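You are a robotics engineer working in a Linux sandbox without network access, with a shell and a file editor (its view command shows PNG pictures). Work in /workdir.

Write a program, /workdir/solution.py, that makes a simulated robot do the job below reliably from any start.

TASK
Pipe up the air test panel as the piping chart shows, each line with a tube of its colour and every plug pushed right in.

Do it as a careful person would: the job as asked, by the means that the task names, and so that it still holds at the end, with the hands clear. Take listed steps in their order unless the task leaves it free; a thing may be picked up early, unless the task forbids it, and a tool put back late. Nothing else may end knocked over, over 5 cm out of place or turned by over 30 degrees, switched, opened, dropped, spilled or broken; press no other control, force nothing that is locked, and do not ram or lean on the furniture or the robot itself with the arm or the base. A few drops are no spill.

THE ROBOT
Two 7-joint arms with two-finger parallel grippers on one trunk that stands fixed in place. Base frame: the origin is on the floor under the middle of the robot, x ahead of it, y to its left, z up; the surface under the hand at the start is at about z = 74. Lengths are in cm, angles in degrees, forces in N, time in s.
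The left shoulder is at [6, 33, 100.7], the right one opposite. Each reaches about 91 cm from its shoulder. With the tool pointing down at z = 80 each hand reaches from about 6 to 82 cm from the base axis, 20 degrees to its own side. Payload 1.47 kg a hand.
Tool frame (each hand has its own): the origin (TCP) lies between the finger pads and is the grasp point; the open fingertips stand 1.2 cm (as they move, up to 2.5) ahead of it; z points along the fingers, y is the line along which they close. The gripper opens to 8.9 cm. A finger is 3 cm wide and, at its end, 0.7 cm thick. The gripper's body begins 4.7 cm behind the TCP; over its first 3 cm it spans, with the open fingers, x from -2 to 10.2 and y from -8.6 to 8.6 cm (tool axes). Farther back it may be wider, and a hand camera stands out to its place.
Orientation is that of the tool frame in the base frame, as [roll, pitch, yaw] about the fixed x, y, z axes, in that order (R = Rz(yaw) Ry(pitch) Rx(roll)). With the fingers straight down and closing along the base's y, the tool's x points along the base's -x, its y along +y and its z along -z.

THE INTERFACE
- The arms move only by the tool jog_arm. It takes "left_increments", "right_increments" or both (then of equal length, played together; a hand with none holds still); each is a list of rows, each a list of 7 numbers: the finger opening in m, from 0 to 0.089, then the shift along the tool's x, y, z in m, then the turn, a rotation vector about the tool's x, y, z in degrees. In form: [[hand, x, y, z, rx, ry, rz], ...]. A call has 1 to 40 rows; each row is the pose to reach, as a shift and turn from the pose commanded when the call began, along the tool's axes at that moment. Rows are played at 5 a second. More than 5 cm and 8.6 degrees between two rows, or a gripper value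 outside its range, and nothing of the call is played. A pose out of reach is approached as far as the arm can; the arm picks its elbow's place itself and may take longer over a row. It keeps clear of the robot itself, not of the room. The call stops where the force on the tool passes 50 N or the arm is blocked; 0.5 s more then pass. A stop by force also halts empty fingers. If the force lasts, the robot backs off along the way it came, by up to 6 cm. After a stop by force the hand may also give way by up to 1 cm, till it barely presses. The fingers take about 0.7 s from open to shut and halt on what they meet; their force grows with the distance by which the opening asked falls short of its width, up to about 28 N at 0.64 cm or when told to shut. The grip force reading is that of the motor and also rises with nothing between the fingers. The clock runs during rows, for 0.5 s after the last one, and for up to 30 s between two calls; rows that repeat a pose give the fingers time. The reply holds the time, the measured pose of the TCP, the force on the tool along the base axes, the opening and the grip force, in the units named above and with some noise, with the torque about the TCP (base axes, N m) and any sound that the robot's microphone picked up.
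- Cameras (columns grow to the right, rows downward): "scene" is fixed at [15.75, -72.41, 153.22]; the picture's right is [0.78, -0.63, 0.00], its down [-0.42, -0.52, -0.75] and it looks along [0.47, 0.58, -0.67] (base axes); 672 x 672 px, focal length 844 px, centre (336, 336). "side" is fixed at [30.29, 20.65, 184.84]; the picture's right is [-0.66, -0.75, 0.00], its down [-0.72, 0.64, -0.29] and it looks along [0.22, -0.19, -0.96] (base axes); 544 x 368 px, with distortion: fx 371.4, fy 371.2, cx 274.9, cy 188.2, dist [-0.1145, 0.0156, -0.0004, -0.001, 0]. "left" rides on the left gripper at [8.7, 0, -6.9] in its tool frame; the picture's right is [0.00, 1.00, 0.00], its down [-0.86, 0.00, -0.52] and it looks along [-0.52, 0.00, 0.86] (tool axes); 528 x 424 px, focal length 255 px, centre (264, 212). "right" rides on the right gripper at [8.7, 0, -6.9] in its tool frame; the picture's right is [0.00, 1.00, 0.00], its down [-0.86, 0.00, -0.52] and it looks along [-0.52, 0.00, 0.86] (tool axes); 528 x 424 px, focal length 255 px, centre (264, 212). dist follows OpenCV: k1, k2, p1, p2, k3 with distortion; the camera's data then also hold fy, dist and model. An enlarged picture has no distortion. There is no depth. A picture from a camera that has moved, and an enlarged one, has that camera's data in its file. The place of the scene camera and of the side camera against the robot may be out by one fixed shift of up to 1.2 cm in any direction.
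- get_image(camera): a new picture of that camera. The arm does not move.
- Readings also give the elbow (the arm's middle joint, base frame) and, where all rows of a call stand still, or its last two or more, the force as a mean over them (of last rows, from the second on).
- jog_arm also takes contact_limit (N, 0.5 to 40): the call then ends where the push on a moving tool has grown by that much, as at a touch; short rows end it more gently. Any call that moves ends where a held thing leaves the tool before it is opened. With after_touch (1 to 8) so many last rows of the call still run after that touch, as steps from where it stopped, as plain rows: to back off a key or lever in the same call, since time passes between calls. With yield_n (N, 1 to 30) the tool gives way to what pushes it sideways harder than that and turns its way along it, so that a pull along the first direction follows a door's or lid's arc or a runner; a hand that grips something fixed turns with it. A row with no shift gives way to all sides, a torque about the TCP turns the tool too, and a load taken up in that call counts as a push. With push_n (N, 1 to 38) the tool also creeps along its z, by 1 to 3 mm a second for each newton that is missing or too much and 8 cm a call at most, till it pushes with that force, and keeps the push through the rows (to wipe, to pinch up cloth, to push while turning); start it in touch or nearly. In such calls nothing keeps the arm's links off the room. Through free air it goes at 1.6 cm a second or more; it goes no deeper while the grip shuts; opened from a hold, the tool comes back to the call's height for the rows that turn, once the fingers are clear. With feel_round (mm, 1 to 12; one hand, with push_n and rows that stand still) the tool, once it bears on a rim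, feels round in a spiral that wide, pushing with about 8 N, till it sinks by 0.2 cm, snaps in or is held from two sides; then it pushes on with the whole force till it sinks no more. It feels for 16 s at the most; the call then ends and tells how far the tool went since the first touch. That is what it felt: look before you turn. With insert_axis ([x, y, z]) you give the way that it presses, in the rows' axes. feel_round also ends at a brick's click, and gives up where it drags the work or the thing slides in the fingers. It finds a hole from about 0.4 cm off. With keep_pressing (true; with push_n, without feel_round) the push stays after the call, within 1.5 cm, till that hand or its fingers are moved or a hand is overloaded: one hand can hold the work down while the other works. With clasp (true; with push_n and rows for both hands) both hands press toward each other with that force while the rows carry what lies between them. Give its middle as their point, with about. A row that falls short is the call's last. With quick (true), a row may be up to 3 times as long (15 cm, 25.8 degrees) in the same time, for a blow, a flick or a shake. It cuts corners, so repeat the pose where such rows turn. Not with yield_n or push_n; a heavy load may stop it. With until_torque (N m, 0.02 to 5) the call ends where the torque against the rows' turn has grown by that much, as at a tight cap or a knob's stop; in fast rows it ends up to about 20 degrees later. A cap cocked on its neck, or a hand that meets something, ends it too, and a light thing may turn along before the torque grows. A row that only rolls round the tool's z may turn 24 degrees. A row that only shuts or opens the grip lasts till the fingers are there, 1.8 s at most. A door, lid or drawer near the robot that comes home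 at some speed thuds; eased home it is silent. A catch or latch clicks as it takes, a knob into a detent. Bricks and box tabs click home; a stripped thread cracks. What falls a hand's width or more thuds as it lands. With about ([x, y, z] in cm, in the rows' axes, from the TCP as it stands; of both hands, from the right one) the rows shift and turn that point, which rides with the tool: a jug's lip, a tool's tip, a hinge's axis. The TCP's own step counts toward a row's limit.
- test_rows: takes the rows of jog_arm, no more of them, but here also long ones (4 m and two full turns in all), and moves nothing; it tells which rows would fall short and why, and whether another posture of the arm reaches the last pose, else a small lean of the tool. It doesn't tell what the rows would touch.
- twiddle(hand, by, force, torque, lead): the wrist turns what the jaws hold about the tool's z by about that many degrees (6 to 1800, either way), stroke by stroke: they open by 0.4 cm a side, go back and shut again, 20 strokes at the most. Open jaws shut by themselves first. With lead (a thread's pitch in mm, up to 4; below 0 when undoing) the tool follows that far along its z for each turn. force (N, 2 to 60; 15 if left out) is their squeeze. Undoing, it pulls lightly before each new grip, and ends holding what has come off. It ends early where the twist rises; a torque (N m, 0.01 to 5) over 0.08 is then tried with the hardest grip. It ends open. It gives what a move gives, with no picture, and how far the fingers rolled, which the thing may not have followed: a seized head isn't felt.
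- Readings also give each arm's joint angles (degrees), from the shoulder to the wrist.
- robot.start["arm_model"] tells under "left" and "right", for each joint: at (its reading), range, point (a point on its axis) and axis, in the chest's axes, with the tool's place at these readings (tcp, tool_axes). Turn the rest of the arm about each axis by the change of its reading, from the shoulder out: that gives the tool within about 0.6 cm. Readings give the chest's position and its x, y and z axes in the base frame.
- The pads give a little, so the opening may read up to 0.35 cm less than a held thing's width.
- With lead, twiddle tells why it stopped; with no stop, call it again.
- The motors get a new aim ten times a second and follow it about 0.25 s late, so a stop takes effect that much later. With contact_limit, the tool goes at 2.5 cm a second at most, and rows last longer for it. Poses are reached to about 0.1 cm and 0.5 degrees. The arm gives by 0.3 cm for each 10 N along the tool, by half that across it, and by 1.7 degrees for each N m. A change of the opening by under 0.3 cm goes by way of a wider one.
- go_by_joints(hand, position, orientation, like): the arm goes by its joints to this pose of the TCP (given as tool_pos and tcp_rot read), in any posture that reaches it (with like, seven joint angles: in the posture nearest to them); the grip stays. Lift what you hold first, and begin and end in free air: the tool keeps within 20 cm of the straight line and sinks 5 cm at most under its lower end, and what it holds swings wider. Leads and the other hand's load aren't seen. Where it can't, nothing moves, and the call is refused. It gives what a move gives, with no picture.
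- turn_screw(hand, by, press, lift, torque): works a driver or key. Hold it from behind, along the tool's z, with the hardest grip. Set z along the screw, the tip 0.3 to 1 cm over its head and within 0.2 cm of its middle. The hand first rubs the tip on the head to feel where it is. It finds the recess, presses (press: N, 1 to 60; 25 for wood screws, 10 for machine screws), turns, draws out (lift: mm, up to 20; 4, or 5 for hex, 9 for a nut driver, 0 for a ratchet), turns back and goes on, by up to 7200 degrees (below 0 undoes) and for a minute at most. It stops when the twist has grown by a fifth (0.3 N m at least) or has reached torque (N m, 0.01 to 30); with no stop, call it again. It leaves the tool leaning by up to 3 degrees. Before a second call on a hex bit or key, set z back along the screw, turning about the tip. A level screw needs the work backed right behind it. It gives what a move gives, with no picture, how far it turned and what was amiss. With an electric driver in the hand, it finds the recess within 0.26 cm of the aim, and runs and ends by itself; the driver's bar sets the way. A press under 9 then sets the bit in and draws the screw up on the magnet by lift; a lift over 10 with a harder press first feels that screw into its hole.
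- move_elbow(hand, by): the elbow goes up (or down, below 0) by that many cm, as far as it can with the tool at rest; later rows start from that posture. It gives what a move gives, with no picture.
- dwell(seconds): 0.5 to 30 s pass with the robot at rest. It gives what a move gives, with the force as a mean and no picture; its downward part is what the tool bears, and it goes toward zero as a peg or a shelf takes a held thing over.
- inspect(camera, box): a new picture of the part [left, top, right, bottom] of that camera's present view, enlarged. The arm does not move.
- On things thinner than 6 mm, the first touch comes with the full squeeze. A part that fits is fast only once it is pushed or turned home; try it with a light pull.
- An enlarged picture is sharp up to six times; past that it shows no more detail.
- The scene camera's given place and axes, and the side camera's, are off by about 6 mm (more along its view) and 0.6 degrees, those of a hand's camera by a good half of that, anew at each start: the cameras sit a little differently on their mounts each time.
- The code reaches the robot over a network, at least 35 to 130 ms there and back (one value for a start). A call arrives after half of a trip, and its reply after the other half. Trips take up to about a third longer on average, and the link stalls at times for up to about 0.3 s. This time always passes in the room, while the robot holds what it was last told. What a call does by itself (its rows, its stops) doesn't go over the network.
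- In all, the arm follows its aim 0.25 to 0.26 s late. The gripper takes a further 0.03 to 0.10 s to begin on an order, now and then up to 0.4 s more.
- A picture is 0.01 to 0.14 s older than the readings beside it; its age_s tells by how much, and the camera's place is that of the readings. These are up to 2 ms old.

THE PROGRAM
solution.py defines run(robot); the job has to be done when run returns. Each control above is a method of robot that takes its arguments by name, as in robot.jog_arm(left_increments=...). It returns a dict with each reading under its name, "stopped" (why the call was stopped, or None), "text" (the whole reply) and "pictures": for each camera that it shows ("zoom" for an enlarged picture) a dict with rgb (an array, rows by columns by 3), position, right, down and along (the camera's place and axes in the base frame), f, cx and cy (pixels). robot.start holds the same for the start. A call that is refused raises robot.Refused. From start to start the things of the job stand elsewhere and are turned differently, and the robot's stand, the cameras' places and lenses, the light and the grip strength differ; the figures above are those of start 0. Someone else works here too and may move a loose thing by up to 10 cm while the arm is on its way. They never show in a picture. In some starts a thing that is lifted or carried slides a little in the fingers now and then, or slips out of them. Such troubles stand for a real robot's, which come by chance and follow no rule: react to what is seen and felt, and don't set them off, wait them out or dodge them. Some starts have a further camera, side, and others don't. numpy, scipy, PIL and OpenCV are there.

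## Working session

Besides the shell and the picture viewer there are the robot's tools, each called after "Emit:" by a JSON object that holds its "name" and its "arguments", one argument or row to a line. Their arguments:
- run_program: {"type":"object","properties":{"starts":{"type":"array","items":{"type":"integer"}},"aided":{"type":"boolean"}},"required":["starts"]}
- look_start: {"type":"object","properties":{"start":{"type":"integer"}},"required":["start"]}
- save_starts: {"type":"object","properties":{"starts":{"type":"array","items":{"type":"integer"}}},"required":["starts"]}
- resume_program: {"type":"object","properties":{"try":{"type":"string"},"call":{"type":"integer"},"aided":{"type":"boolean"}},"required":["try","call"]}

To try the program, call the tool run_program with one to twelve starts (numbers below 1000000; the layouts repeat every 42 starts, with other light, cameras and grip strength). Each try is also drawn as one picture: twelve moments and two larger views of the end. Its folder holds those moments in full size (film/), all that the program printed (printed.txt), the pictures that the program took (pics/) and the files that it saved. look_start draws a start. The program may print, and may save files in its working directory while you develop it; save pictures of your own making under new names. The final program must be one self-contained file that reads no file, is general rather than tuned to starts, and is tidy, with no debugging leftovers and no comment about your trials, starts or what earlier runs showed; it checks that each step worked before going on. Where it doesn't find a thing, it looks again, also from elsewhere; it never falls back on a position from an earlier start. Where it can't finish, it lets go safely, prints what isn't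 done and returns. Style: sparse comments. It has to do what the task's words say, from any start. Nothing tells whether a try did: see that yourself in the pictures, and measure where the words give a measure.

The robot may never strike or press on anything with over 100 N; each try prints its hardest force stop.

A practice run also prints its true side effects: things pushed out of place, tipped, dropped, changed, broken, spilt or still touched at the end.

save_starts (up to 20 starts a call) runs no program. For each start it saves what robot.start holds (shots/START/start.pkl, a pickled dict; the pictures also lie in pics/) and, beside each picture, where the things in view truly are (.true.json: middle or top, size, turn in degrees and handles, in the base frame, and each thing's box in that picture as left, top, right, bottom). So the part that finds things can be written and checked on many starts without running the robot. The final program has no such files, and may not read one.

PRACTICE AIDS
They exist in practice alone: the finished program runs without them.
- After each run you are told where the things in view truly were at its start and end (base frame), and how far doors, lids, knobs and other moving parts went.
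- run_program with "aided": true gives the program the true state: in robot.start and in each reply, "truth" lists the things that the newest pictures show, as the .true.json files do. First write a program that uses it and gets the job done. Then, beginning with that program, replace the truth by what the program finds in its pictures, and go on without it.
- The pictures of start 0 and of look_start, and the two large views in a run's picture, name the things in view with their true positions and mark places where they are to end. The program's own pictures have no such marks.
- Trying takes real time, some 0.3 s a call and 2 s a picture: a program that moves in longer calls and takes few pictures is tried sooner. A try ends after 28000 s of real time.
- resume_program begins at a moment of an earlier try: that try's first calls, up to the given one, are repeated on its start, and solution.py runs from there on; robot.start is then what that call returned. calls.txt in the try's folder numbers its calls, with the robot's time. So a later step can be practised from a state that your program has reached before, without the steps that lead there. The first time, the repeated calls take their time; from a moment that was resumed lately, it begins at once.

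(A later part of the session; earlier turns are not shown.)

```bash
cd /workdir; for d in $(ls -d runs/* | tail -12); do echo $d; grep -E "^(row|adjust|travel|elbow)|EXTRA" $d/log.txt; done; cat $d/log.txt | sed 's/ F .*gap//'
```

```text
runs/011_start14
    . 4.3 r [ 43.92 -22.91 100.19] [-180.0, 15.0, 179.9] F [-0.7  0.5  0.3] gap 8.88 el -39.15 [  34  -28  -15  141  -15   53 -153] EXTRA {'right hand out of reach, approached as far as the arm can': 'row 1'}
row [55.75 29.5  78.8 ] 0.5 [37. 35. 39. 39. 39. 39. 38. 38. 36. 37. 36. 36. 36. 32.]
    . 31.6 r [ 45.03 -40.7   81.97] [179.9, -49.4, 0.5] F [ 0.4 -0.1 -0.2] gap 8.88 el -40.46 [-38  17  12 170 -21 -55  -8] EXTRA {'right hand out of reach, approached as far as the arm can': 'row 1'}
adjust [56.078, 29.501, 78.788, -0.011] [ 0.4   0.18  0.27 -0.1  -0.41  0.01  0.01 -0.07 -0.01 -0.   -0.34 -0.02] rms 0.0112 max 0.029 [4, 4, 5, 5, 3, 2, 5, 4]
runs/011_start17
    . 3.8 r [ 44.05 -23.04  99.94] [-179.8, 15.1, -179.9] F [ 0.1  0.6 -0.8] gap 8.88 el -41.86 [  44  -30  -24  141  -22   54 -148] EXTRA {'right hand out of reach, approached as far as the arm can': 'row 1'}
row [60.75 35.   78.8 ] 0.0 [37. 36. 34. 33. 34. 34. 36. 35. 38. 39. 37. 32. 29. 25.]
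adjust [61.133, 34.567, 78.744, -0.065] [-0.29  0.18  0.4  -0.15  0.18  0.1  -0.14  0.29 -0.41  0.09 -0.43  0.09] rms 0.0158 max 0.042 [4, 4, 5, 5, 3, 2, 5, 4]
runs/011_start2
    . 3.3 l [ 44.11  14.76 100.04] [-179.9, 15.0, -179.9] F [-0.5  0.7 -0.1] gap 8.88 el 37.41 [  42  -20  -12  135  -15   52 -142] EXTRA {'left hand out of reach, approached as far as the arm can': 'row 1'}
    . 6.0 r [ 43.96 -22.87  99.95] [180.0, 14.9, -179.9] F [-0.7  0.3 -1. ] gap 8.89 el -40.76 [  40  -29  -21  141  -19   53 -150] EXTRA {'right hand out of reach, approached as far as the arm can': 'row 1'}
row [71.25 44.75 78.8 ] 0.0 [23. 33. 38. 40. 40. 40. 40. 40. 40. 39. 38. 37. 35. 33.]
adjust [71.106, 44.487, 78.776, -0.047] [-0.15  0.03  1.27 -0.12  0.25 -0.09 -0.15 -0.06  0.42  0.07  0.03  0.11] rms 0.0107 max 0.022 [3, 4, 5, 5, 3, 2, 5, 4]
runs/011_start21
    . 3.9 r [ 44.02 -23.    99.93] [-179.8, 14.9, 179.8] F [ 0.2 -0.6 -0.7] gap 8.89 el -41.22 [  43  -29  -23  141  -20   54 -148] EXTRA {'right hand out of reach, approached as far as the arm can': 'row 1'}
row [66.5 29.5 78.8] -0.5 [32. 25. 39. 39. 38. 38. 38. 38. 38. 37. 37. 33. 32. 27.]
adjust [66.128, 29.459, 78.793, -0.104] [ 0.6  -0.18  0.34  0.14 -0.17  0.23  0.15 -0.02 -0.2  -0.14 -0.39 -0.02] rms 0.0117 max 0.029 [4, 4, 5, 5, 3, 2, 5, 4]
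runs/011_start33
    . 2.9 l [ 44.07  15.08 100.09] [-179.8, 14.9, 180.0] F [0.1 0.6 0. ] gap 8.86 el 39.73 [  54  -22  -23  135  -20   54 -138] EXTRA {'left hand out of reach, approached as far as the arm can': 'row 1'}
    . 5.6 r [ 44.05 -22.99  99.96] [-179.9, 15.1, 180.0] F [ 0.4 -0.3  0.4] gap 8.88 el -40.68 [  39  -29  -20  141  -18   53 -150] EXTRA {'right hand out of reach, approached as far as the arm can': 'row 1'}
row [72.   44.25 78.8 ] -0.5 [39. 39. 38. 39. 39. 39. 40. 39. 40. 40. 40. 40. 40. 39.]
adjust [71.154, 44.526, 78.715, -0.057] [ 0.29 -0.16 -0.72  0.39 -0.24  0.01  0.38 -0.13 -0.24  0.05 -0.09  0.  ] rms 0.0062 max 0.012 [4, 4, 5, 5, 5, 4]
    . 39.8 l [57.83 36.41 85.8 ] [180.0, -45.1, -0.1] F [ 0.7 -0.2 -0.1] gap 8.86 el 40.34 [ -53   16   44  127 -159    3  144] EXTRA {'left hand out of reach, approached as far as the arm can': 'row 1'}
adjust [71.142, 44.515, 78.732, -0.049] [ 0.18 -0.05 -0.71  0.64 -0.11 -0.07  0.41 -0.16 -0.25 -0.03 -0.15  0.03] rms 0.0161 max 0.059 [4, 4, 5, 5, 5, 4, 3, 3, 4, 4]
runs/011_start34
    . 2.8 l [43.94 14.97 99.94] [-179.9, 14.8, -180.0] F [-0.1  0.1  0.4] gap 8.88 el 38.71 [  50  -22  -19  136  -18   53 -140] EXTRA {'left hand out of reach, approached as far as the arm can': 'row 1'}
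row [61.25 44.25 78.8 ] 0.0 [39. 38. 39. 39. 38. 38. 39. 38. 38. 39. 38. 36. 32. 30.]
adjust [61.128, 44.396, 78.791, -0.104] [ 0.26 -0.21  0.11 -0.2  -0.21  0.22 -0.07  0.12 -0.95  0.05  0.12  0.44] rms 0.0135 max 0.038 [4, 4, 5, 5, 3, 2, 5, 4]
runs/011_start38
    . 3.7 r [ 44.11 -22.8  100.11] [180.0, 14.8, -180.0] F [-0.2  0.  -0.3] gap 8.87 el -38.15 [  30  -27  -11  141  -12   52 -154] EXTRA {'right hand out of reach, approached as far as the arm can': 'row 1'}
row [71.   39.25 78.8 ] 0.0 [ 8. 14. 40. 40. 40. 40. 40. 40. 40. 40. 40. 40. 29. 28.]
adjust [71.166, 39.464, 78.78, -0.14] [ 0.01  0.04  0.58 -0.18 -0.16 -0.03  0.29  0.1   0.4   0.18  0.17  0.21] rms 0.0092 max 0.03 [4, 4, 5, 5, 3, 2, 5, 4]
runs/011_start41
    . 4.3 r [ 43.92 -22.84  99.86] [-179.8, 14.7, -179.7] F [-0.6  0.  -0.2] gap 8.88 el -37.54 [  27  -27   -9  141  -11   52 -156] EXTRA {'right hand out of reach, approached as far as the arm can': 'row 1'}
row [56.5 39.5 78.8] -0.5 [ 4. 10. 23. 40. 40. 39. 39. 39. 39. 39. 30. 32. 32. 33.]
adjust [56.079, 39.487, 78.802, -0.101] [-0.33 -0.31  0.37 -0.34 -0.09  0.08  0.09  0.15  0.11  0.02  0.22 -0.21] rms 0.0119 max 0.038 [4, 4, 5, 5, 3, 2, 5, 4]
runs/011_start5
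    . 2.8 l [43.82 15.1  99.86] [-179.8, 14.8, -179.8] F [ 1.2 -0.1  1.1] gap 8.87 el 38.17 [  46  -21  -16  136  -16   53 -141] EXTRA {'left hand out of reach, approached as far as the arm can': 'row 1'}
    . 5.6 r [ 43.97 -23.03 100.19] [-179.9, 15.0, -179.9] F [ 0.  -0.1  0.3] gap 8.88 el -39.41 [  34  -28  -16  141  -16   53 -152] EXTRA {'right hand out of reach, approached as far as the arm can': 'row 1'}
row [71.25 44.5  78.8 ] 0.0 [38. 19. 37. 38. 36. 36. 38. 37. 38. 39. 39. 40. 34. 25.]
adjust [71.143, 44.448, 78.792, -0.093] [-0.3   0.08  0.02  0.01  0.1  -0.11  0.12 -0.11  0.92  0.02 -0.16 -0.12] rms 0.01 max 0.022 [4, 4, 5, 5, 3, 2, 4, 4]
runs/011_start6
    . 2.6 l [ 44.02  15.15 100.09] [179.9, 14.8, 179.9] F [0.  0.6 0.5] gap 8.88 el 40.23 [  58  -23  -26  135  -22   55 -137] EXTRA {'left hand out of reach, approached as far as the arm can': 'row 1'}
    . 5.0 r [ 43.96 -23.08 100.  ] [179.9, 15.2, -180.0] F [-0.3 -0.5  0.7] gap 8.87 el -37.59 [  26  -27   -9  142  -11   52 -156] EXTRA {'right hand out of reach, approached as far as the arm can': 'row 1'}
row [70.75 40.   78.8 ] 0.5 [29. 35. 39. 40. 39. 39. 39. 38. 38. 38. 34. 30. 30. 30.]
adjust [71.144, 39.53, 78.752, -0.061] [-0.42  0.2   1.05 -0.18  0.1   0.29  0.01 -0.09  0.25  0.02 -0.21  0.2 ] rms 0.0095 max 0.019 [4, 4, 5, 5, 3, 2, 5, 4]
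runs/011_start7
    . 4.5 r [ 43.9  -22.93  99.84] [-180.0, 14.8, -179.7] F [-0.4  0.1 -0.2] gap 8.87 el -35.74 [  20  -27   -3  142   -7   51 -159] EXTRA {'right hand out of reach, approached as far as the arm can': 'row 1'}
row [60.5  29.25 78.8 ] 1.0 [34. 36. 40. 38. 38. 39. 38. 38. 39. 37. 37. 38. 39. 38.]
    . 32.5 r [ 50.31 -40.91  81.85] [-179.8, -49.9, 0.9] F [-0.5 -0.8 -0.2] gap 8.87 el -40.72 [-36  21  15 161 -18 -50  -7] EXTRA {'right hand out of reach, approached as far as the arm can': 'row 1'}
adjust [61.154, 29.414, 78.771, -0.1] [ 0.09  0.27  0.69 -0.23 -0.1   0.1  -0.03 -0.09 -0.27  0.36  0.03  0.42] rms 0.0078 max 0.022 [4, 4, 5, 5, 3, 1, 3, 1]
adjust [61.151, 29.406, 78.749, -0.076] [ 0.11  0.22  0.71 -0.34 -0.13  0.13 -0.04 -0.2  -0.23  0.09  0.01  0.38] rms 0.0119 max 0.029 [4, 4, 5, 5, 3, 1, 3, 1, 3, 2, 4, 4]
runs/011_start8
    . 2.4 l [44.01 14.98 99.78] [-180.0, 14.8, -180.0] F [ 0.4  0.4 -0.2] gap 8.89 el 39.96 [  58  -22  -26  135  -22   54 -137] EXTRA {'left hand out of reach, approached as far as the arm can': 'row 1'}
    . 4.8 r [ 44.11 -23.02  99.73] [180.0, 15.0, -179.9] F [ 0.   0.  -0.5] gap 8.87 el -39.11 [  34  -28  -16  141  -16   52 -152] EXTRA {'right hand out of reach, approached as far as the arm can': 'row 1'}
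row [60.75 39.75 78.8 ] 0.5 [39. 38. 37. 38. 37. 38. 39. 39. 39. 39. 38. 37. 39. 39.]
adjust [61.094, 39.471, 78.816, -0.048] [ 0.18  0.15  0.14 -0.11 -0.52  0.11 -0.34 -0.23 -0.49  0.18  0.21 -0.01] rms 0.0101 max 0.027 [4, 4, 5, 5, 3, 2, 5, 4]
    . 0.0 l [ 36.05  15.31 112.49] [-180.0, 0.0, 180.0] 8.89 el 41.66 [  62  -27  -23  114  -10   91 -139] 
    . 0.0 r [ 44.66 -12.11 106.06] [-180.0, 0.0, 180.0] 8.87 el -33.25 [  42   -8  -12  110   -2   78 -150] 
    . 1.6 l [44.   14.97 99.78] [179.9, 14.6, 180.0] 8.89 el 39.74 [  58  -22  -26  135  -22   54 -137] 
    . 2.4 l [44.01 14.98 99.78] [-180.0, 14.8, -180.0] 8.89 el 39.96 [  58  -22  -26  135  -22   54 -137] EXTRA {'left hand out of reach, approached as far as the arm can': 'row 1'}
    . 4.0 r [ 44.08 -22.99  99.72] [179.9, 15.0, -179.9] 8.87 el -39.31 [  34  -28  -16  141  -15   52 -153] 
    . 4.8 r [ 44.11 -23.02  99.73] [180.0, 15.0, -179.9] 8.87 el -39.11 [  34  -28  -16  141  -16   52 -152] EXTRA {'right hand out of reach, approached as far as the arm can': 'row 1'}
row [60.75 39.75 78.8 ] 0.5 [39. 38. 37. 38. 37. 38. 39. 39. 39. 39. 38. 37. 39. 39.]
    . 8.1 l [52.76 15.83 86.44] [-179.8, 25.0, -179.6] 8.89 el 29.71 [  53    4  -33  140  -26   14 -135] 
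    . 10.0 l [54.69 15.63 92.09] [-179.8, 0.1, -179.5] 8.89 el 26.73 [  45   13  -27  111    7   58 -165] 
    . 12.2 r [ 53.13 -18.2   86.36] [180.0, 24.9, -179.6] 8.87 el -30.58 [  32    3  -16  141  -28   13 -138] 
    . 14.2 r [ 55.04 -18.39  91.89] [-179.9, 0.2, -179.5] 8.87 el -29.0 [  28   11  -12  112    2   57 -166] 
    . 18.7 l [48.7  21.66 98.01] [-179.7, -15.0, 0.0] 8.89 el 34.3 [ 20 -16  -3 136  -8  46  21] 
    . 20.9 l [48.55 15.59 84.96] [179.5, -44.9, 0.8] 8.89 el 31.03 [ -15    0   38  145 -116   18  134] 
    . 22.9 l [49.32 27.41 81.84] [179.7, -49.9, 0.5] 8.89 el 32.67 [ -22    2   30  149 -162   22  167] 
    . 27.2 r [ 49.01 -24.37  98.01] [-179.9, -15.2, -0.2] 8.87 el -33.62 [ 12 -17   1 137  -4  45  15] 
    . 29.6 r [ 48.85 -18.13  85.02] [179.9, -44.6, 0.6] 8.87 el -11.05 [-75 -48  87 156 -52 -34  89] 
    . 31.6 r [ 50.14 -30.38  81.85] [179.7, -49.5, 0.8] 8.87 el -8.82 [-107  -63  103  159  -33  -67   70] 
adjust [61.094, 39.471, 78.816, -0.048] [ 0.18  0.15  0.14 -0.11 -0.52  0.11 -0.34 -0.23 -0.49  0.18  0.21 -0.01] rms 0.0101 max 0.027 [4, 4, 5, 5, 3, 2, 5, 4]
    . 36.2 l [ 42.69  23.48 103.72] [-180.0, -10.0, 0.0] 8.89 el 35.9 [ 18 -27  -1 134  -4  64  18] 
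    . 39.5 r [ 42.67 -20.51 103.68] [179.9, -9.9, -0.2] 8.87 el -35.73 [ 20 -25   0 132  -4  64  22] 
(424, 528, 3)
(424, 528, 3)
(424, 528, 3)
(424, 528, 3)
(424, 528, 3)
(424, 528, 3)
    . 41.4 l [ 42.71  23.49 103.7 ] [-179.9, -10.0, 0.1] 1.35 el 35.85 [ 18 -27  -1 134  -4  64  18] 
    . 42.6 l [ 42.7   23.49 103.69] [-179.9, -10.0, 0.1] 2.44 el 35.85 [ 18 -27  -1 134  -4  64  18] 
    . 43.8 l [ 42.71  23.49 103.69] [-179.9, -10.0, 0.1] 3.17 el 35.85 [ 18 -27  -1 134  -4  64  18] 
```

```bash
cd /workdir && ls && cat src/a_base.py
```

```text
pics
runs
shots
solution.py
src
start0
w
"""Pipes up the air test panel. Lengths are in cm, angles in degrees, forces in N."""
import cv2
import numpy as np
from scipy.optimize import least_squares
from scipy.spatial.transform import Rotation
import pickle, time, traceback  #DBG
np.set_printoptions(precision=2, suppress=True, linewidth=200, legacy='1.25')  #DBG
LOG = []  #DBG
def log(*a):  #DBG
    if LOG: print(*a, file=LOG[0], flush=True)  #DBG

# The piping chart, and the ports by their distance to the right of the regulator's.
CHART = (
    ("black", "REGULATOR OUT", "VALVE IN"),
    ("white", "PRESS UP", "VALVE A"),
    ("blue", "PRESS DOWN", "VALVE B"),
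    ("white", "VALVE C", "GATE OPEN"),
    ("blue", "VALVE D", "GATE SHUT"),
    ("red", "VALVE E", "EJECTOR AIR"),
    ("yellow", "CUP", "EJECTOR VAC"),
)
PORTS = {
    "REGULATOR OUT": 0.0, "PRESS DOWN": 9.0, "PRESS UP": 20.0, "VALVE IN": 28.5, "VALVE A": 32.9,
    "VALVE B": 37.3, "VALVE C": 41.7, "VALVE D": 46.1, "VALVE E": 50.5, "CUP": 57.0,
    "GATE SHUT": 63.0, "GATE OPEN": 70.0, "EJECTOR VAC": 76.0, "EJECTOR AIR": 80.5,
}
COLOURS = ("black", "white", "blue", "red", "yellow")
TABLE_Z = 74.0
PORT_HEIGHT = 4.8

# A plug along its axis, from its middle: collar, coloured sleeve, metal stem.
REAR, SLEEVE_REAR, SLEEVE_FRONT, TIP = -2.3, -1.9, 0.7, 2.3
SLEEVE_R, STEM_R, TUBE_R = 0.7, 0.4, 0.3

FINGER_REACH, FINGER_HALF_WIDTH, FINGER_THICK, WIDE_OPEN = 2.5, 1.5, 0.7, 8.9
CAMERA_PLACE = np.array([8.7, 0.0, -6.9])
CAMERA_AXES = np.array([[0, 1, 0], [-0.856, 0, -0.517], [-0.517, 0, 0.856]]).T
TILT = 15.0
UP = np.array([0.0, 0.0, 1.0])


class Stuck(Exception):
    """The job cannot go on."""


# ---------------------------------------------------------------- geometry

def vec(*values):
    return np.array(values, float)


def norm(v):
    return np.linalg.norm(v, axis=-1)


def unit(v):
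    return v / (norm(v)[..., None] + 1e-12)


def ramp(x, low, high):
    return np.clip((x - low) / (high - low), 0, 1)


def wrap(angle):
    return (angle + 180) % 360 - 180


def euler(order, angles):
    return Rotation.from_euler(order, angles, degrees=True).as_matrix()


def turn_of(matrix):
    return Rotation.from_matrix(matrix).as_rotvec(degrees=True)


def turned(rotvec):
    return Rotation.from_rotvec(rotvec, degrees=True).as_matrix()


def heading_axes(yaw, pitch=0.0):
    """Columns: ahead, left and up of something that points this way."""
    return euler("yz", [-pitch, yaw])


def attitude(yaw=0.0, tilt=TILT, roll=0.0):
    """Fingers down and leaning ahead by tilt; at roll 0 the camera is on the leading side."""
    return heading_axes(yaw, tilt) @ np.diag([1.0, -1, -1]) @ euler("z", roll)


def sample(image, pixels, outside=0.0):
    pixels = np.asarray(pixels, np.float32) - 0.5
    shape = pixels.shape[:-1]
    flat = pixels.reshape(-1, 2)
    grid = np.resize(flat, (-(-len(flat) // 256), 256, 2))
    out = cv2.remap(image, grid[..., 0], grid[..., 1], cv2.INTER_LINEAR,
                    borderMode=cv2.BORDER_CONSTANT, borderValue=(outside,) * 4)
    return out.reshape(-1, *image.shape[2:])[:len(flat)].reshape(shape + image.shape[2:])


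class View:
    """A picture with its camera; mount is the camera's offset from where it is said to be."""

    def __init__(self, picture, mount=np.zeros(6)):
        self.rgb = picture["rgb"]
        self.f = picture["f"]
        self.centre = vec(picture["cx"], picture["cy"])
        self.said = (np.array(picture["position"], float),
                     np.array([picture[k] for k in ("right", "down", "along")], float).T)
        self.remount(mount)

    def remount(self, mount):
        place, axes = self.said
        self.place = place + axes @ mount[:3]
        self.axes = axes @ turned(mount[3:])

    def depth(self, points):
        return (points - self.place) @ self.axes[:, 2]

    def project(self, points):
        local = (np.asarray(points) - self.place) @ self.axes
        return self.centre + self.f * local[..., :2] / np.maximum(local[..., 2:], 0.1)

    def shows(self, points, margin=0):
        pixels = self.project(points)
        return ((pixels > margin) & (pixels < vec(*self.rgb.shape[1::-1]) - margin)).all(-1)

    def at_height(self, points, z):
        """Where the rays through these points meet a level plane."""
        rays = points - self.place
        return self.place + rays * (z - self.place[2]) / rays[..., 2:]


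# ---------------------------------------------------------------- arms

class Hand:
    ELBOW_OUT = 39.0

    def __init__(self, robot, side):
        self.robot, self.side = robot, side
        self.sign = 1 if side == "left" else -1
        self.shoulder = vec(6, 33 * self.sign, 100.7)
        self.mount = np.zeros(6)
        self.read(robot.start)
        self.rebase()
        self.opening = min(self.gap, WIDE_OPEN)

    def read(self, reply):
        side = self.side
        self.pos = vec(*reply[side + "_tool_pos"])
        self.rot = euler("xyz", reply[side + "_tcp_rot"])
        self.gap = reply[side + "_finger_gap"]
        self.force = vec(*reply.get(side + "_mean force", reply[side + "_contact_force"]))
        self.elbow = vec(*reply[side + "_elbow"])
        self.stopped = reply["stopped"]
        self.heard = str(reply.get("heard", ""))
        self.reply = reply  #DBG
        extra = {k: str(v)[:160] for k, v in reply.items() if v is not None and not k.startswith(('left_', 'right_', 'chest', 'left joints', 'right joints', 'stopped in', 'text', 'pictures', 'clock', 'truth', 'arm_model', 'stops so', 'hardest'))}  #DBG
        log('    .', reply['clock'], side[0], self.pos, reply[side + '_tcp_rot'], 'F', self.force, 'gap', self.gap, 'el', self.elbow[1], np.round(reply[side + '_joint angles']).astype(int), ('EXTRA ' + str(extra)) if extra else '')  #DBG

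    def rebase(self):
        self.aim_pos, self.aim_rot = self.pos.copy(), self.rot.copy()

    def follow(self, poses, opening=None, step=3.0, hold=0, free=True, **options):
        """Jogs through (position, rotation) poses; False if the arm was stopped on the way."""
        if opening is not None:
            self.opening = opening
        path, (pos, rot) = [], (self.aim_pos, self.aim_rot)
        for to_pos, to_rot in poses:
            turn = turn_of(to_rot @ rot.T)
            count = int(max(norm(to_pos - pos) / step, norm(turn) / 7.5)) + 1
            path += [(pos + (to_pos - pos) * k / count, turned(turn * k / count) @ rot)
                     for k in range(1, count + 1)]
            pos, rot = to_pos, to_rot
        path += path[-1:] * hold
        for first in range(0, len(path), 40):
            part = path[first:first + 40]
            rows = [[self.opening / 100, *((p - self.aim_pos) @ self.aim_rot / 100),
                     *turn_of(self.aim_rot.T @ r)] for p, r in part]
            options[self.side + "_increments"] = np.array(rows).tolist()
            self.read(self.robot.jog_arm(**options))
            self.aim_pos, self.aim_rot = part[-1]
            short = (norm(self.pos - self.aim_pos) > 0.5
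                     or norm(turn_of(self.rot.T @ self.aim_rot)) > 1.5)
            if self.stopped or (free and short):
                self.rebase()
            if self.stopped:
                return False
        return True

    def move(self, pos=None, rot=None, **options):
        pose = (self.aim_pos if pos is None else pos, self.aim_rot if rot is None else rot)
        return self.follow([pose], **options)

    def tuck_elbow(self):
        if self.elbow[1] * self.sign > self.ELBOW_OUT:
            try:
                self.read(self.robot.move_elbow(hand=self.side, by=15))
            except self.robot.Refused as e:
                log('elbow refused', e)  #DBG
                pass

    def travel(self, pos, rot):
        """An empty hand's long move through free air, ending with the elbow upright."""
        wrist = pos - 24 * rot[:, 2] - self.shoulder
        bearing = np.degrees(np.arctan2(wrist[1], wrist[0]))
        yaw = np.degrees(np.arctan2(rot[1, 0], rot[0, 0]))
        like = [-self.sign * bearing, 10, 0, 125, 0, 35, self.sign * wrap(yaw - bearing)]
        try:
            self.read(self.robot.go_by_joints(
                hand=self.side, position=pos.tolist(), like=[float(a) for a in like],
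                orientation=Rotation.from_matrix(rot).as_euler("xyz", degrees=True).tolist()))
            self.rebase()
        except self.robot.Refused as e:
            log('travel refused', pos, e)  #DBG
            start_pos, start_rot = self.aim_pos, self.aim_rot
            turn = turn_of(rot @ start_rot.T)
            count = int(max(norm(pos - start_pos) / 10, norm(turn) / 20)) + 1
            for share in np.arange(1, count + 1) / count:
                if not self.move(start_pos + (pos - start_pos) * share, turned(turn * share) @ start_rot):
                    break
                self.tuck_elbow()
        return norm(self.pos - pos) < 1 and norm(turn_of(self.rot.T @ rot)) < 3

    def camera_pose(self, place, rot):
        """The tool pose that puts the camera at this place."""
        return place - rot @ CAMERA_PLACE, rot

    def picture(self, box=None):
        if box is None:
            reply = self.robot.get_image(camera=self.side)
        else:
            reply = self.robot.inspect(camera=self.side, box=[int(round(b)) for b in box])
        view = View(next(iter(reply["pictures"].values())), self.mount)
        view.gap = self.gap
        Hand.count = getattr(Hand, 'count', 0) + 1; view.n = Hand.count; view.truth = reply.get('truth')  #DBG
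        if LOG: pickle.dump(dict(n=view.n, side=self.side, mount=self.mount, gap=self.gap, pos=self.pos, rot=self.rot, truth=view.truth, tag=traceback.extract_stack()[-4:-1].__repr__()), LOG[1]); LOG[1].flush()  #DBG
        return view

    def look_at(self, point, zoom):
        local = ((point - self.pos) @ self.rot - CAMERA_PLACE) @ CAMERA_AXES - self.mount[:3]
        half = vec(264, 212)
        middle = np.clip(half + 255 * local[:2] / local[2], half / zoom, 2 * half - half / zoom)
        return self.picture([*(middle - half / zoom), *(middle + half / zoom)])
```

```bash
cd /workdir && cat src/b_panel.py && cat w/e.py && cat w/u.py && cat w/mont.py && ls runs
```

```text
# ---------------------------------------------------------------- the panel

class Panel:
    """The row of ports: the first one's mouth, and the way in."""

    def __init__(self, origin, yaw=0.0):
        self.origin, self.yaw = np.array(origin, float), yaw
        self.axes = heading_axes(yaw)
        self.inward = self.axes[:, 0]
        self.table = self.origin[2] - PORT_HEIGHT

    def port(self, name):
        return self.origin - PORTS[name] * self.axes[:, 1]

    def local(self, points):
        return (points - self.origin) @ self.axes

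    def before(self, along, back, height):
        """A point by its distance along the row, in front of it, and over the table."""
        return self.origin + self.axes @ vec(-back, -along, height - PORT_HEIGHT)


def upright_circle(count):
    angles = np.arange(count) * 2 * np.pi / count
    return np.stack([0 * angles, np.cos(angles), np.sin(angles)], -1)


def blueness(view):
    rgb = view.rgb.astype(np.float32)
    return np.maximum(rgb[..., 2] - 0.5 * (rgb[..., 0] + rgb[..., 1]), 0)


def ring_likeness(view, blue, points):
    circle = upright_circle(10)
    ring, hole, around = (sample(blue, view.project(points[..., None, :] + r * circle))
                          for r in (0.6, 0.15, 1.25))
    return np.sort(ring, -1)[..., :7].mean(-1) - 0.4 * hole.mean(-1) - 0.8 * around.mean(-1)


def find_row(views):
    """The panel whose ports best explain the blue rings in these views, or None."""
    cell = 0.25
    xs, ys = np.arange(45, 90, cell), np.arange(-75, 70, cell)
    grid = np.stack(np.meshgrid(xs, ys, [TABLE_Z + PORT_HEIGHT], indexing="ij"), -1)[:, :, 0]
    rings = np.max([ring_likeness(view, blueness(view), grid) for view in views], 0)
    rings = cv2.dilate(np.clip(rings, 0, 40).astype(np.float32), np.ones((5, 3), np.uint8))
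    rings = cv2.GaussianBlur(rings, (0, 0), 1)
    best, found = 0, None
    for yaw in np.arange(-12, 12.1, 0.5):
        shifts = np.outer(list(PORTS.values()), heading_axes(yaw)[:2, 1]) / cell
        each = np.array([cv2.warpAffine(rings, np.float32([[1, 0, dy], [0, 1, dx]]), rings.shape[::-1])
                         for dx, dy in shifts])
        total = np.sqrt(each).sum(0)
        i, j = np.unravel_index(total.argmax(), total.shape)
        if total[i, j] > best and (each[:, i, j] > 4).sum() >= 10:
            best, found = total[i, j], Panel(grid[i, j], yaw)
            keep = each[:, i, j]  #DBG
    if found: log('row', found.origin, found.yaw, keep.round())  #DBG
    return found


def measure_ring(view, guess, search=1.2):
    """The pixel of the middle of the port's hole near guess, or None."""
    if not view.shows(guess, 20):
        return None
    steps = np.arange(-search, search + 0.01, 0.08)
    tried = guess + np.stack(np.meshgrid([0], steps, steps), -1).reshape(-1, 3)
    likeness = ring_likeness(view, blueness(view), tried)
    if likeness.max() < 10:
        return None
    middle = tried[likeness.argmax()]
    light = view.rgb.astype(np.float32) @ np.float32([0.2, 0.5, 0.3])
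    circle, radii = upright_circle(32), np.arange(0.2, 0.665, 0.01)
    terms = np.c_[np.ones(32), circle[:, 1:], circle[:, 1] ** 2 - 0.5, circle[:, 1] * circle[:, 2]]
    for _ in range(3):
        spokes = sample(light, view.project(middle + circle[:, None] * radii[:, None]))
        level = (np.median(spokes[:, :8]) + np.median(spokes[:, -14:].max(1))) / 2
        cross = (spokes > level).argmax(1)
        good = np.flatnonzero(cross)
        if len(good) < 26:
            return None
        after, before = spokes[good, cross[good]], spokes[good, cross[good] - 1]
        edge = radii[cross[good]] - 0.01 * (after - level) / (after - before)
        fit = np.linalg.lstsq(terms[good], edge, rcond=None)[0]
        middle = middle + vec(0, fit[1], fit[2])
    if np.std(terms[good] @ fit - edge) > 0.022 or not 0.39 < fit[0] < 0.5:
        return None
    return view.project(middle)


def adjust(panel, hands, sightings):
    """Fits the panel's place and both cameras' mounts to (hand, view, ports, pixels) sightings."""
    start = np.r_[np.zeros(12), panel.origin[:2], TABLE_Z + PORT_HEIGHT, panel.yaw]
    spread = np.r_[[0.3] * 12, 3, 3, 0.05, 3]

    def misses(x):
        trial, out = Panel(x[12:15], x[15]), []
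        for hand, view, names, pixels in sightings:
            view.remount(x[:12].reshape(2, 6)[hands.index(hand)])
            ports = np.array([trial.port(name) for name in names])
            out.append((view.project(ports) - pixels) * view.depth(ports)[:, None] / view.f)
        return np.concatenate(out).ravel()

    x = least_squares(lambda x: np.r_[misses(x) / 0.025, (x - start) / spread], start, loss="soft_l1").x
    for hand, mount in zip(hands, x[:12].reshape(2, 6)):
        hand.mount = mount
    log('adjust', x[12:].round(3).tolist(), x[:12], 'rms', np.std(misses(x)).round(4), 'max', np.abs(misses(x)).max().round(3), [len(s[2]) for s in sightings])  #DBG
    return Panel(x[12:15], x[15]), np.median(np.abs(misses(x)))


def locate_panel(hands):
    """Finds the ports, and calibrates the hand cameras on them while the hands turn round."""
    panel = None
    for x, y, z, tilt in ((44, 19, 100, 15), (42, 25, 95, 25), (48, 16, 104, 5)):
        for hand in hands:
            hand.move(vec(x, hand.sign * y - 4, z), attitude(0, tilt, 180), opening=WIDE_OPEN)
            hand.tuck_elbow()
        panel = find_row([hand.picture([left, 60, left + 280, 285]) for hand in hands for left in (0, 248)])
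        if panel:
            break
    else:
        raise Stuck("the panel was not found")

    sightings = []

    def sight(hand, along, zoom):
        view = hand.look_at(panel.before(along, 0, PORT_HEIGHT), zoom)
        seen = {name: measure_ring(view, panel.port(name)) for name in PORTS}
        seen = {name: pixel for name, pixel in seen.items() if pixel is not None}
        if seen:
            sightings.append((hand, view, list(seen), np.array(list(seen.values()))))

    def sight_from(stations, roll):
        for hand in hands:
            for outward, back, height, tilt, zoom in stations:
                along = 24 - outward if hand.sign > 0 else 58 + outward
                pose = hand.camera_pose(panel.before(along, back, height), attitude(panel.yaw, tilt, roll))
                if norm(turn_of(hand.rot.T @ pose[1])) > 90:
                    hand.travel(vec(min(pose[0][0], 50), pose[0][1] + 6 * hand.sign, panel.table + 24),
                                attitude())
                hand.move(*pose, hold=2)
                sight(hand, along, zoom)
                hand.tuck_elbow()

    sight_from(((0, 19, 15, 25, 1.5), (0, 15, 25, 0, 1.7)), 180)
    for stations in (((0, 11, 22, 45, 1.5), (12, 11, 19, 50, 1.4)),
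                     ((6, 13, 22, 50, 1.5), (16, 12, 23, 45, 1.6))):
        sight_from(stations, 0)
        if sightings:
            panel, miss = adjust(panel, hands, sightings)
            if miss < 0.03 and all(sum(s[0] is hand and len(s[2]) > 1 for s in sightings) >= 4 for hand in hands):
                return panel
    if len(sightings) < 5:
        raise Stuck("the ports could not be measured")
    return panel


def run(robot):
    LOG.extend([open('log.txt','w'),open('views.pkl','wb')])
    hands=[Hand(robot,'left'),Hand(robot,'right')]
    panel=locate_panel(hands)
    pickle.dump((panel.origin,panel.yaw),open('panel.pkl','wb'))
    for hand,along in zip(hands,(16,60)):
        hand.travel(*hand.camera_pose(panel.before(along,11,38),attitude(panel.yaw,10)))
    for hand in hands:
        for box in ([0,0,272,218],[256,0,528,218],[0,100,528,424]): log(hand.picture(box).rgb.shape)
    L=hands[0]
    for g in (1.4,2.5,3.2):
        L.move(opening=g,hold=1); L.picture()
import json, cv2, numpy as np, glob, pickle, sys
sys.path.insert(0,'/workdir/w')
from mont import mont
np.set_printoptions(precision=2,suppress=True,linewidth=200)
def load(f):
    c=json.load(open(f[:-4]+'.json')); c={k:np.array(v) if isinstance(v,list) else v for k,v in c.items()}
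    c['rgb']=cv2.imread(f)[:,:,::-1].copy(); return c
def proj(c,P):
    d=np.asarray(P)-c['position']; z=d@c['along']
    return np.stack([c['cx']+c['f']*(d@c['right'])/z,c['cy']+c['f']*(d@c['down'])/z],-1)
def ray(c,u):
    u=np.asarray(u,float); d=c['along']+((u[...,:1]-c['cx'])*c['right']+(u[...,1:]-c['cy'])*c['down'])/c['f']
    return d/np.linalg.norm(d,axis=-1,keepdims=True)
def onz(c,u,z):
    d=ray(c,u); return c['position']+d*((z-c['position'][2])/d[...,2:])
def top(c,z=74.5,x=(25,80),y=(-50,50),s=10):
    X,Y=np.meshgrid(np.arange(x[1],x[0],-1/s),np.arange(y[1],y[0],-1/s),indexing='ij')
    u=proj(c,np.stack([X,Y,X*0+z],-1)).astype(np.float32)
    return cv2.remap(c['rgb'],u[...,0]-.5,u[...,1]-.5,cv2.INTER_LINEAR)
import sys, cv2, numpy as np
def mont(ims, cols, out, scale=1, labels=None):
    ims=[cv2.imread(i) if isinstance(i,str) else i for i in ims]
    ims=[cv2.resize(i,None,fx=scale,fy=scale,interpolation=cv2.INTER_AREA if scale<1 else cv2.INTER_CUBIC) for i in ims]
    h=max(i.shape[0] for i in ims); w=max(i.shape[1] for i in ims)
    rows=(len(ims)+cols-1)//cols
    M=np.zeros((rows*h,cols*w,3),np.uint8)
    for k,i in enumerate(ims):
        if i.ndim==2: i=cv2.cvtColor(i,cv2.COLOR_GRAY2BGR)
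        M[k//cols*h:k//cols*h+i.shape[0],k%cols*w:k%cols*w+i.shape[1]]=i
        if labels: cv2.putText(M,str(labels[k]),(k%cols*w+3,k//cols*h+14),0,.5,(0,255,0),1)
    cv2.imwrite(out,M)
if __name__=='__main__':
    mont(sys.argv[4:],int(sys.argv[2]),sys.argv[1],float(sys.argv[3]),[a[-22:] for a in sys.argv[4:]])
004_start0
005_start0
006_start0
007_start0
008_start0
009_start0
010_start0
011_start14
011_start17
011_start2
011_start21
011_start33
011_start34
011_start38
011_start41
011_start5
011_start6
011_start7
011_start8
```

View /workdir/start0/pics/000_scene.png

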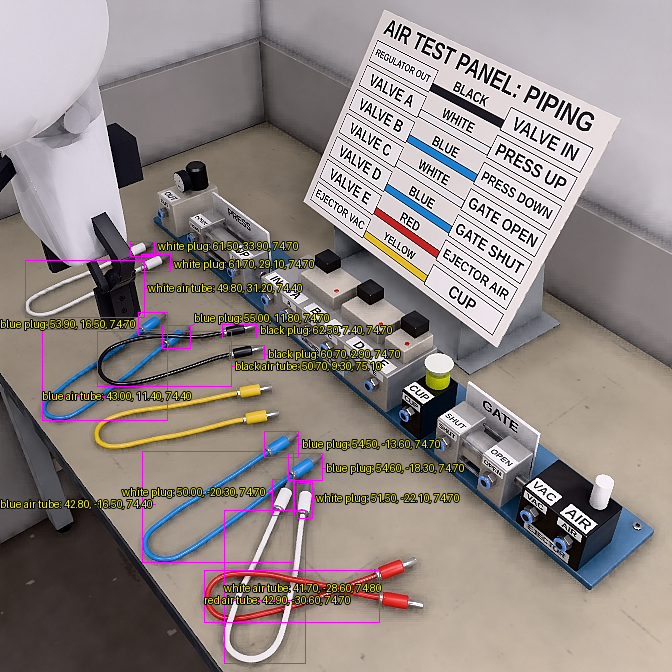

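```bash
cd /workdir && ls runs/011_start2 runs/011_start2/pics && python3 w/mont.py /tmp/a.png 3 0.8 $(ls runs/011_start2/pics/*.png | tail -9)
```

```text
runs/011_start2:
calls.txt
film
film.png
log.txt
panel.pkl
pics
printed.txt
solution.py
views.pkl

runs/011_start2/pics:
000_left.json
000_left.png
000_right.json
000_right.png
000_scene.json
000_scene.png
000_side.json
000_side.png
006_zoom.json
006_zoom.png
007_zoom.json
007_zoom.png
008_zoom.json
008_zoom.png
009_zoom.json
009_zoom.png
011_zoom.json
011_zoom.png
014_zoom.json
014_zoom.png
016_zoom.json
016_zoom.png
018_zoom.json
018_zoom.png
022_zoom.json
022_zoom.png
024_zoom.json
024_zoom.png
028_zoom.json
028_zoom.png
030_zoom.json
030_zoom.png
034_zoom.json
034_zoom.png
035_zoom.json
035_zoom.png
036_zoom.json
036_zoom.png
037_zoom.json
037_zoom.png
038_zoom.json
038_zoom.png
039_zoom.json
039_zoom.png
042_left.json
042_left.png
044_left.json
044_left.png
046_left.json
046_left.png
```

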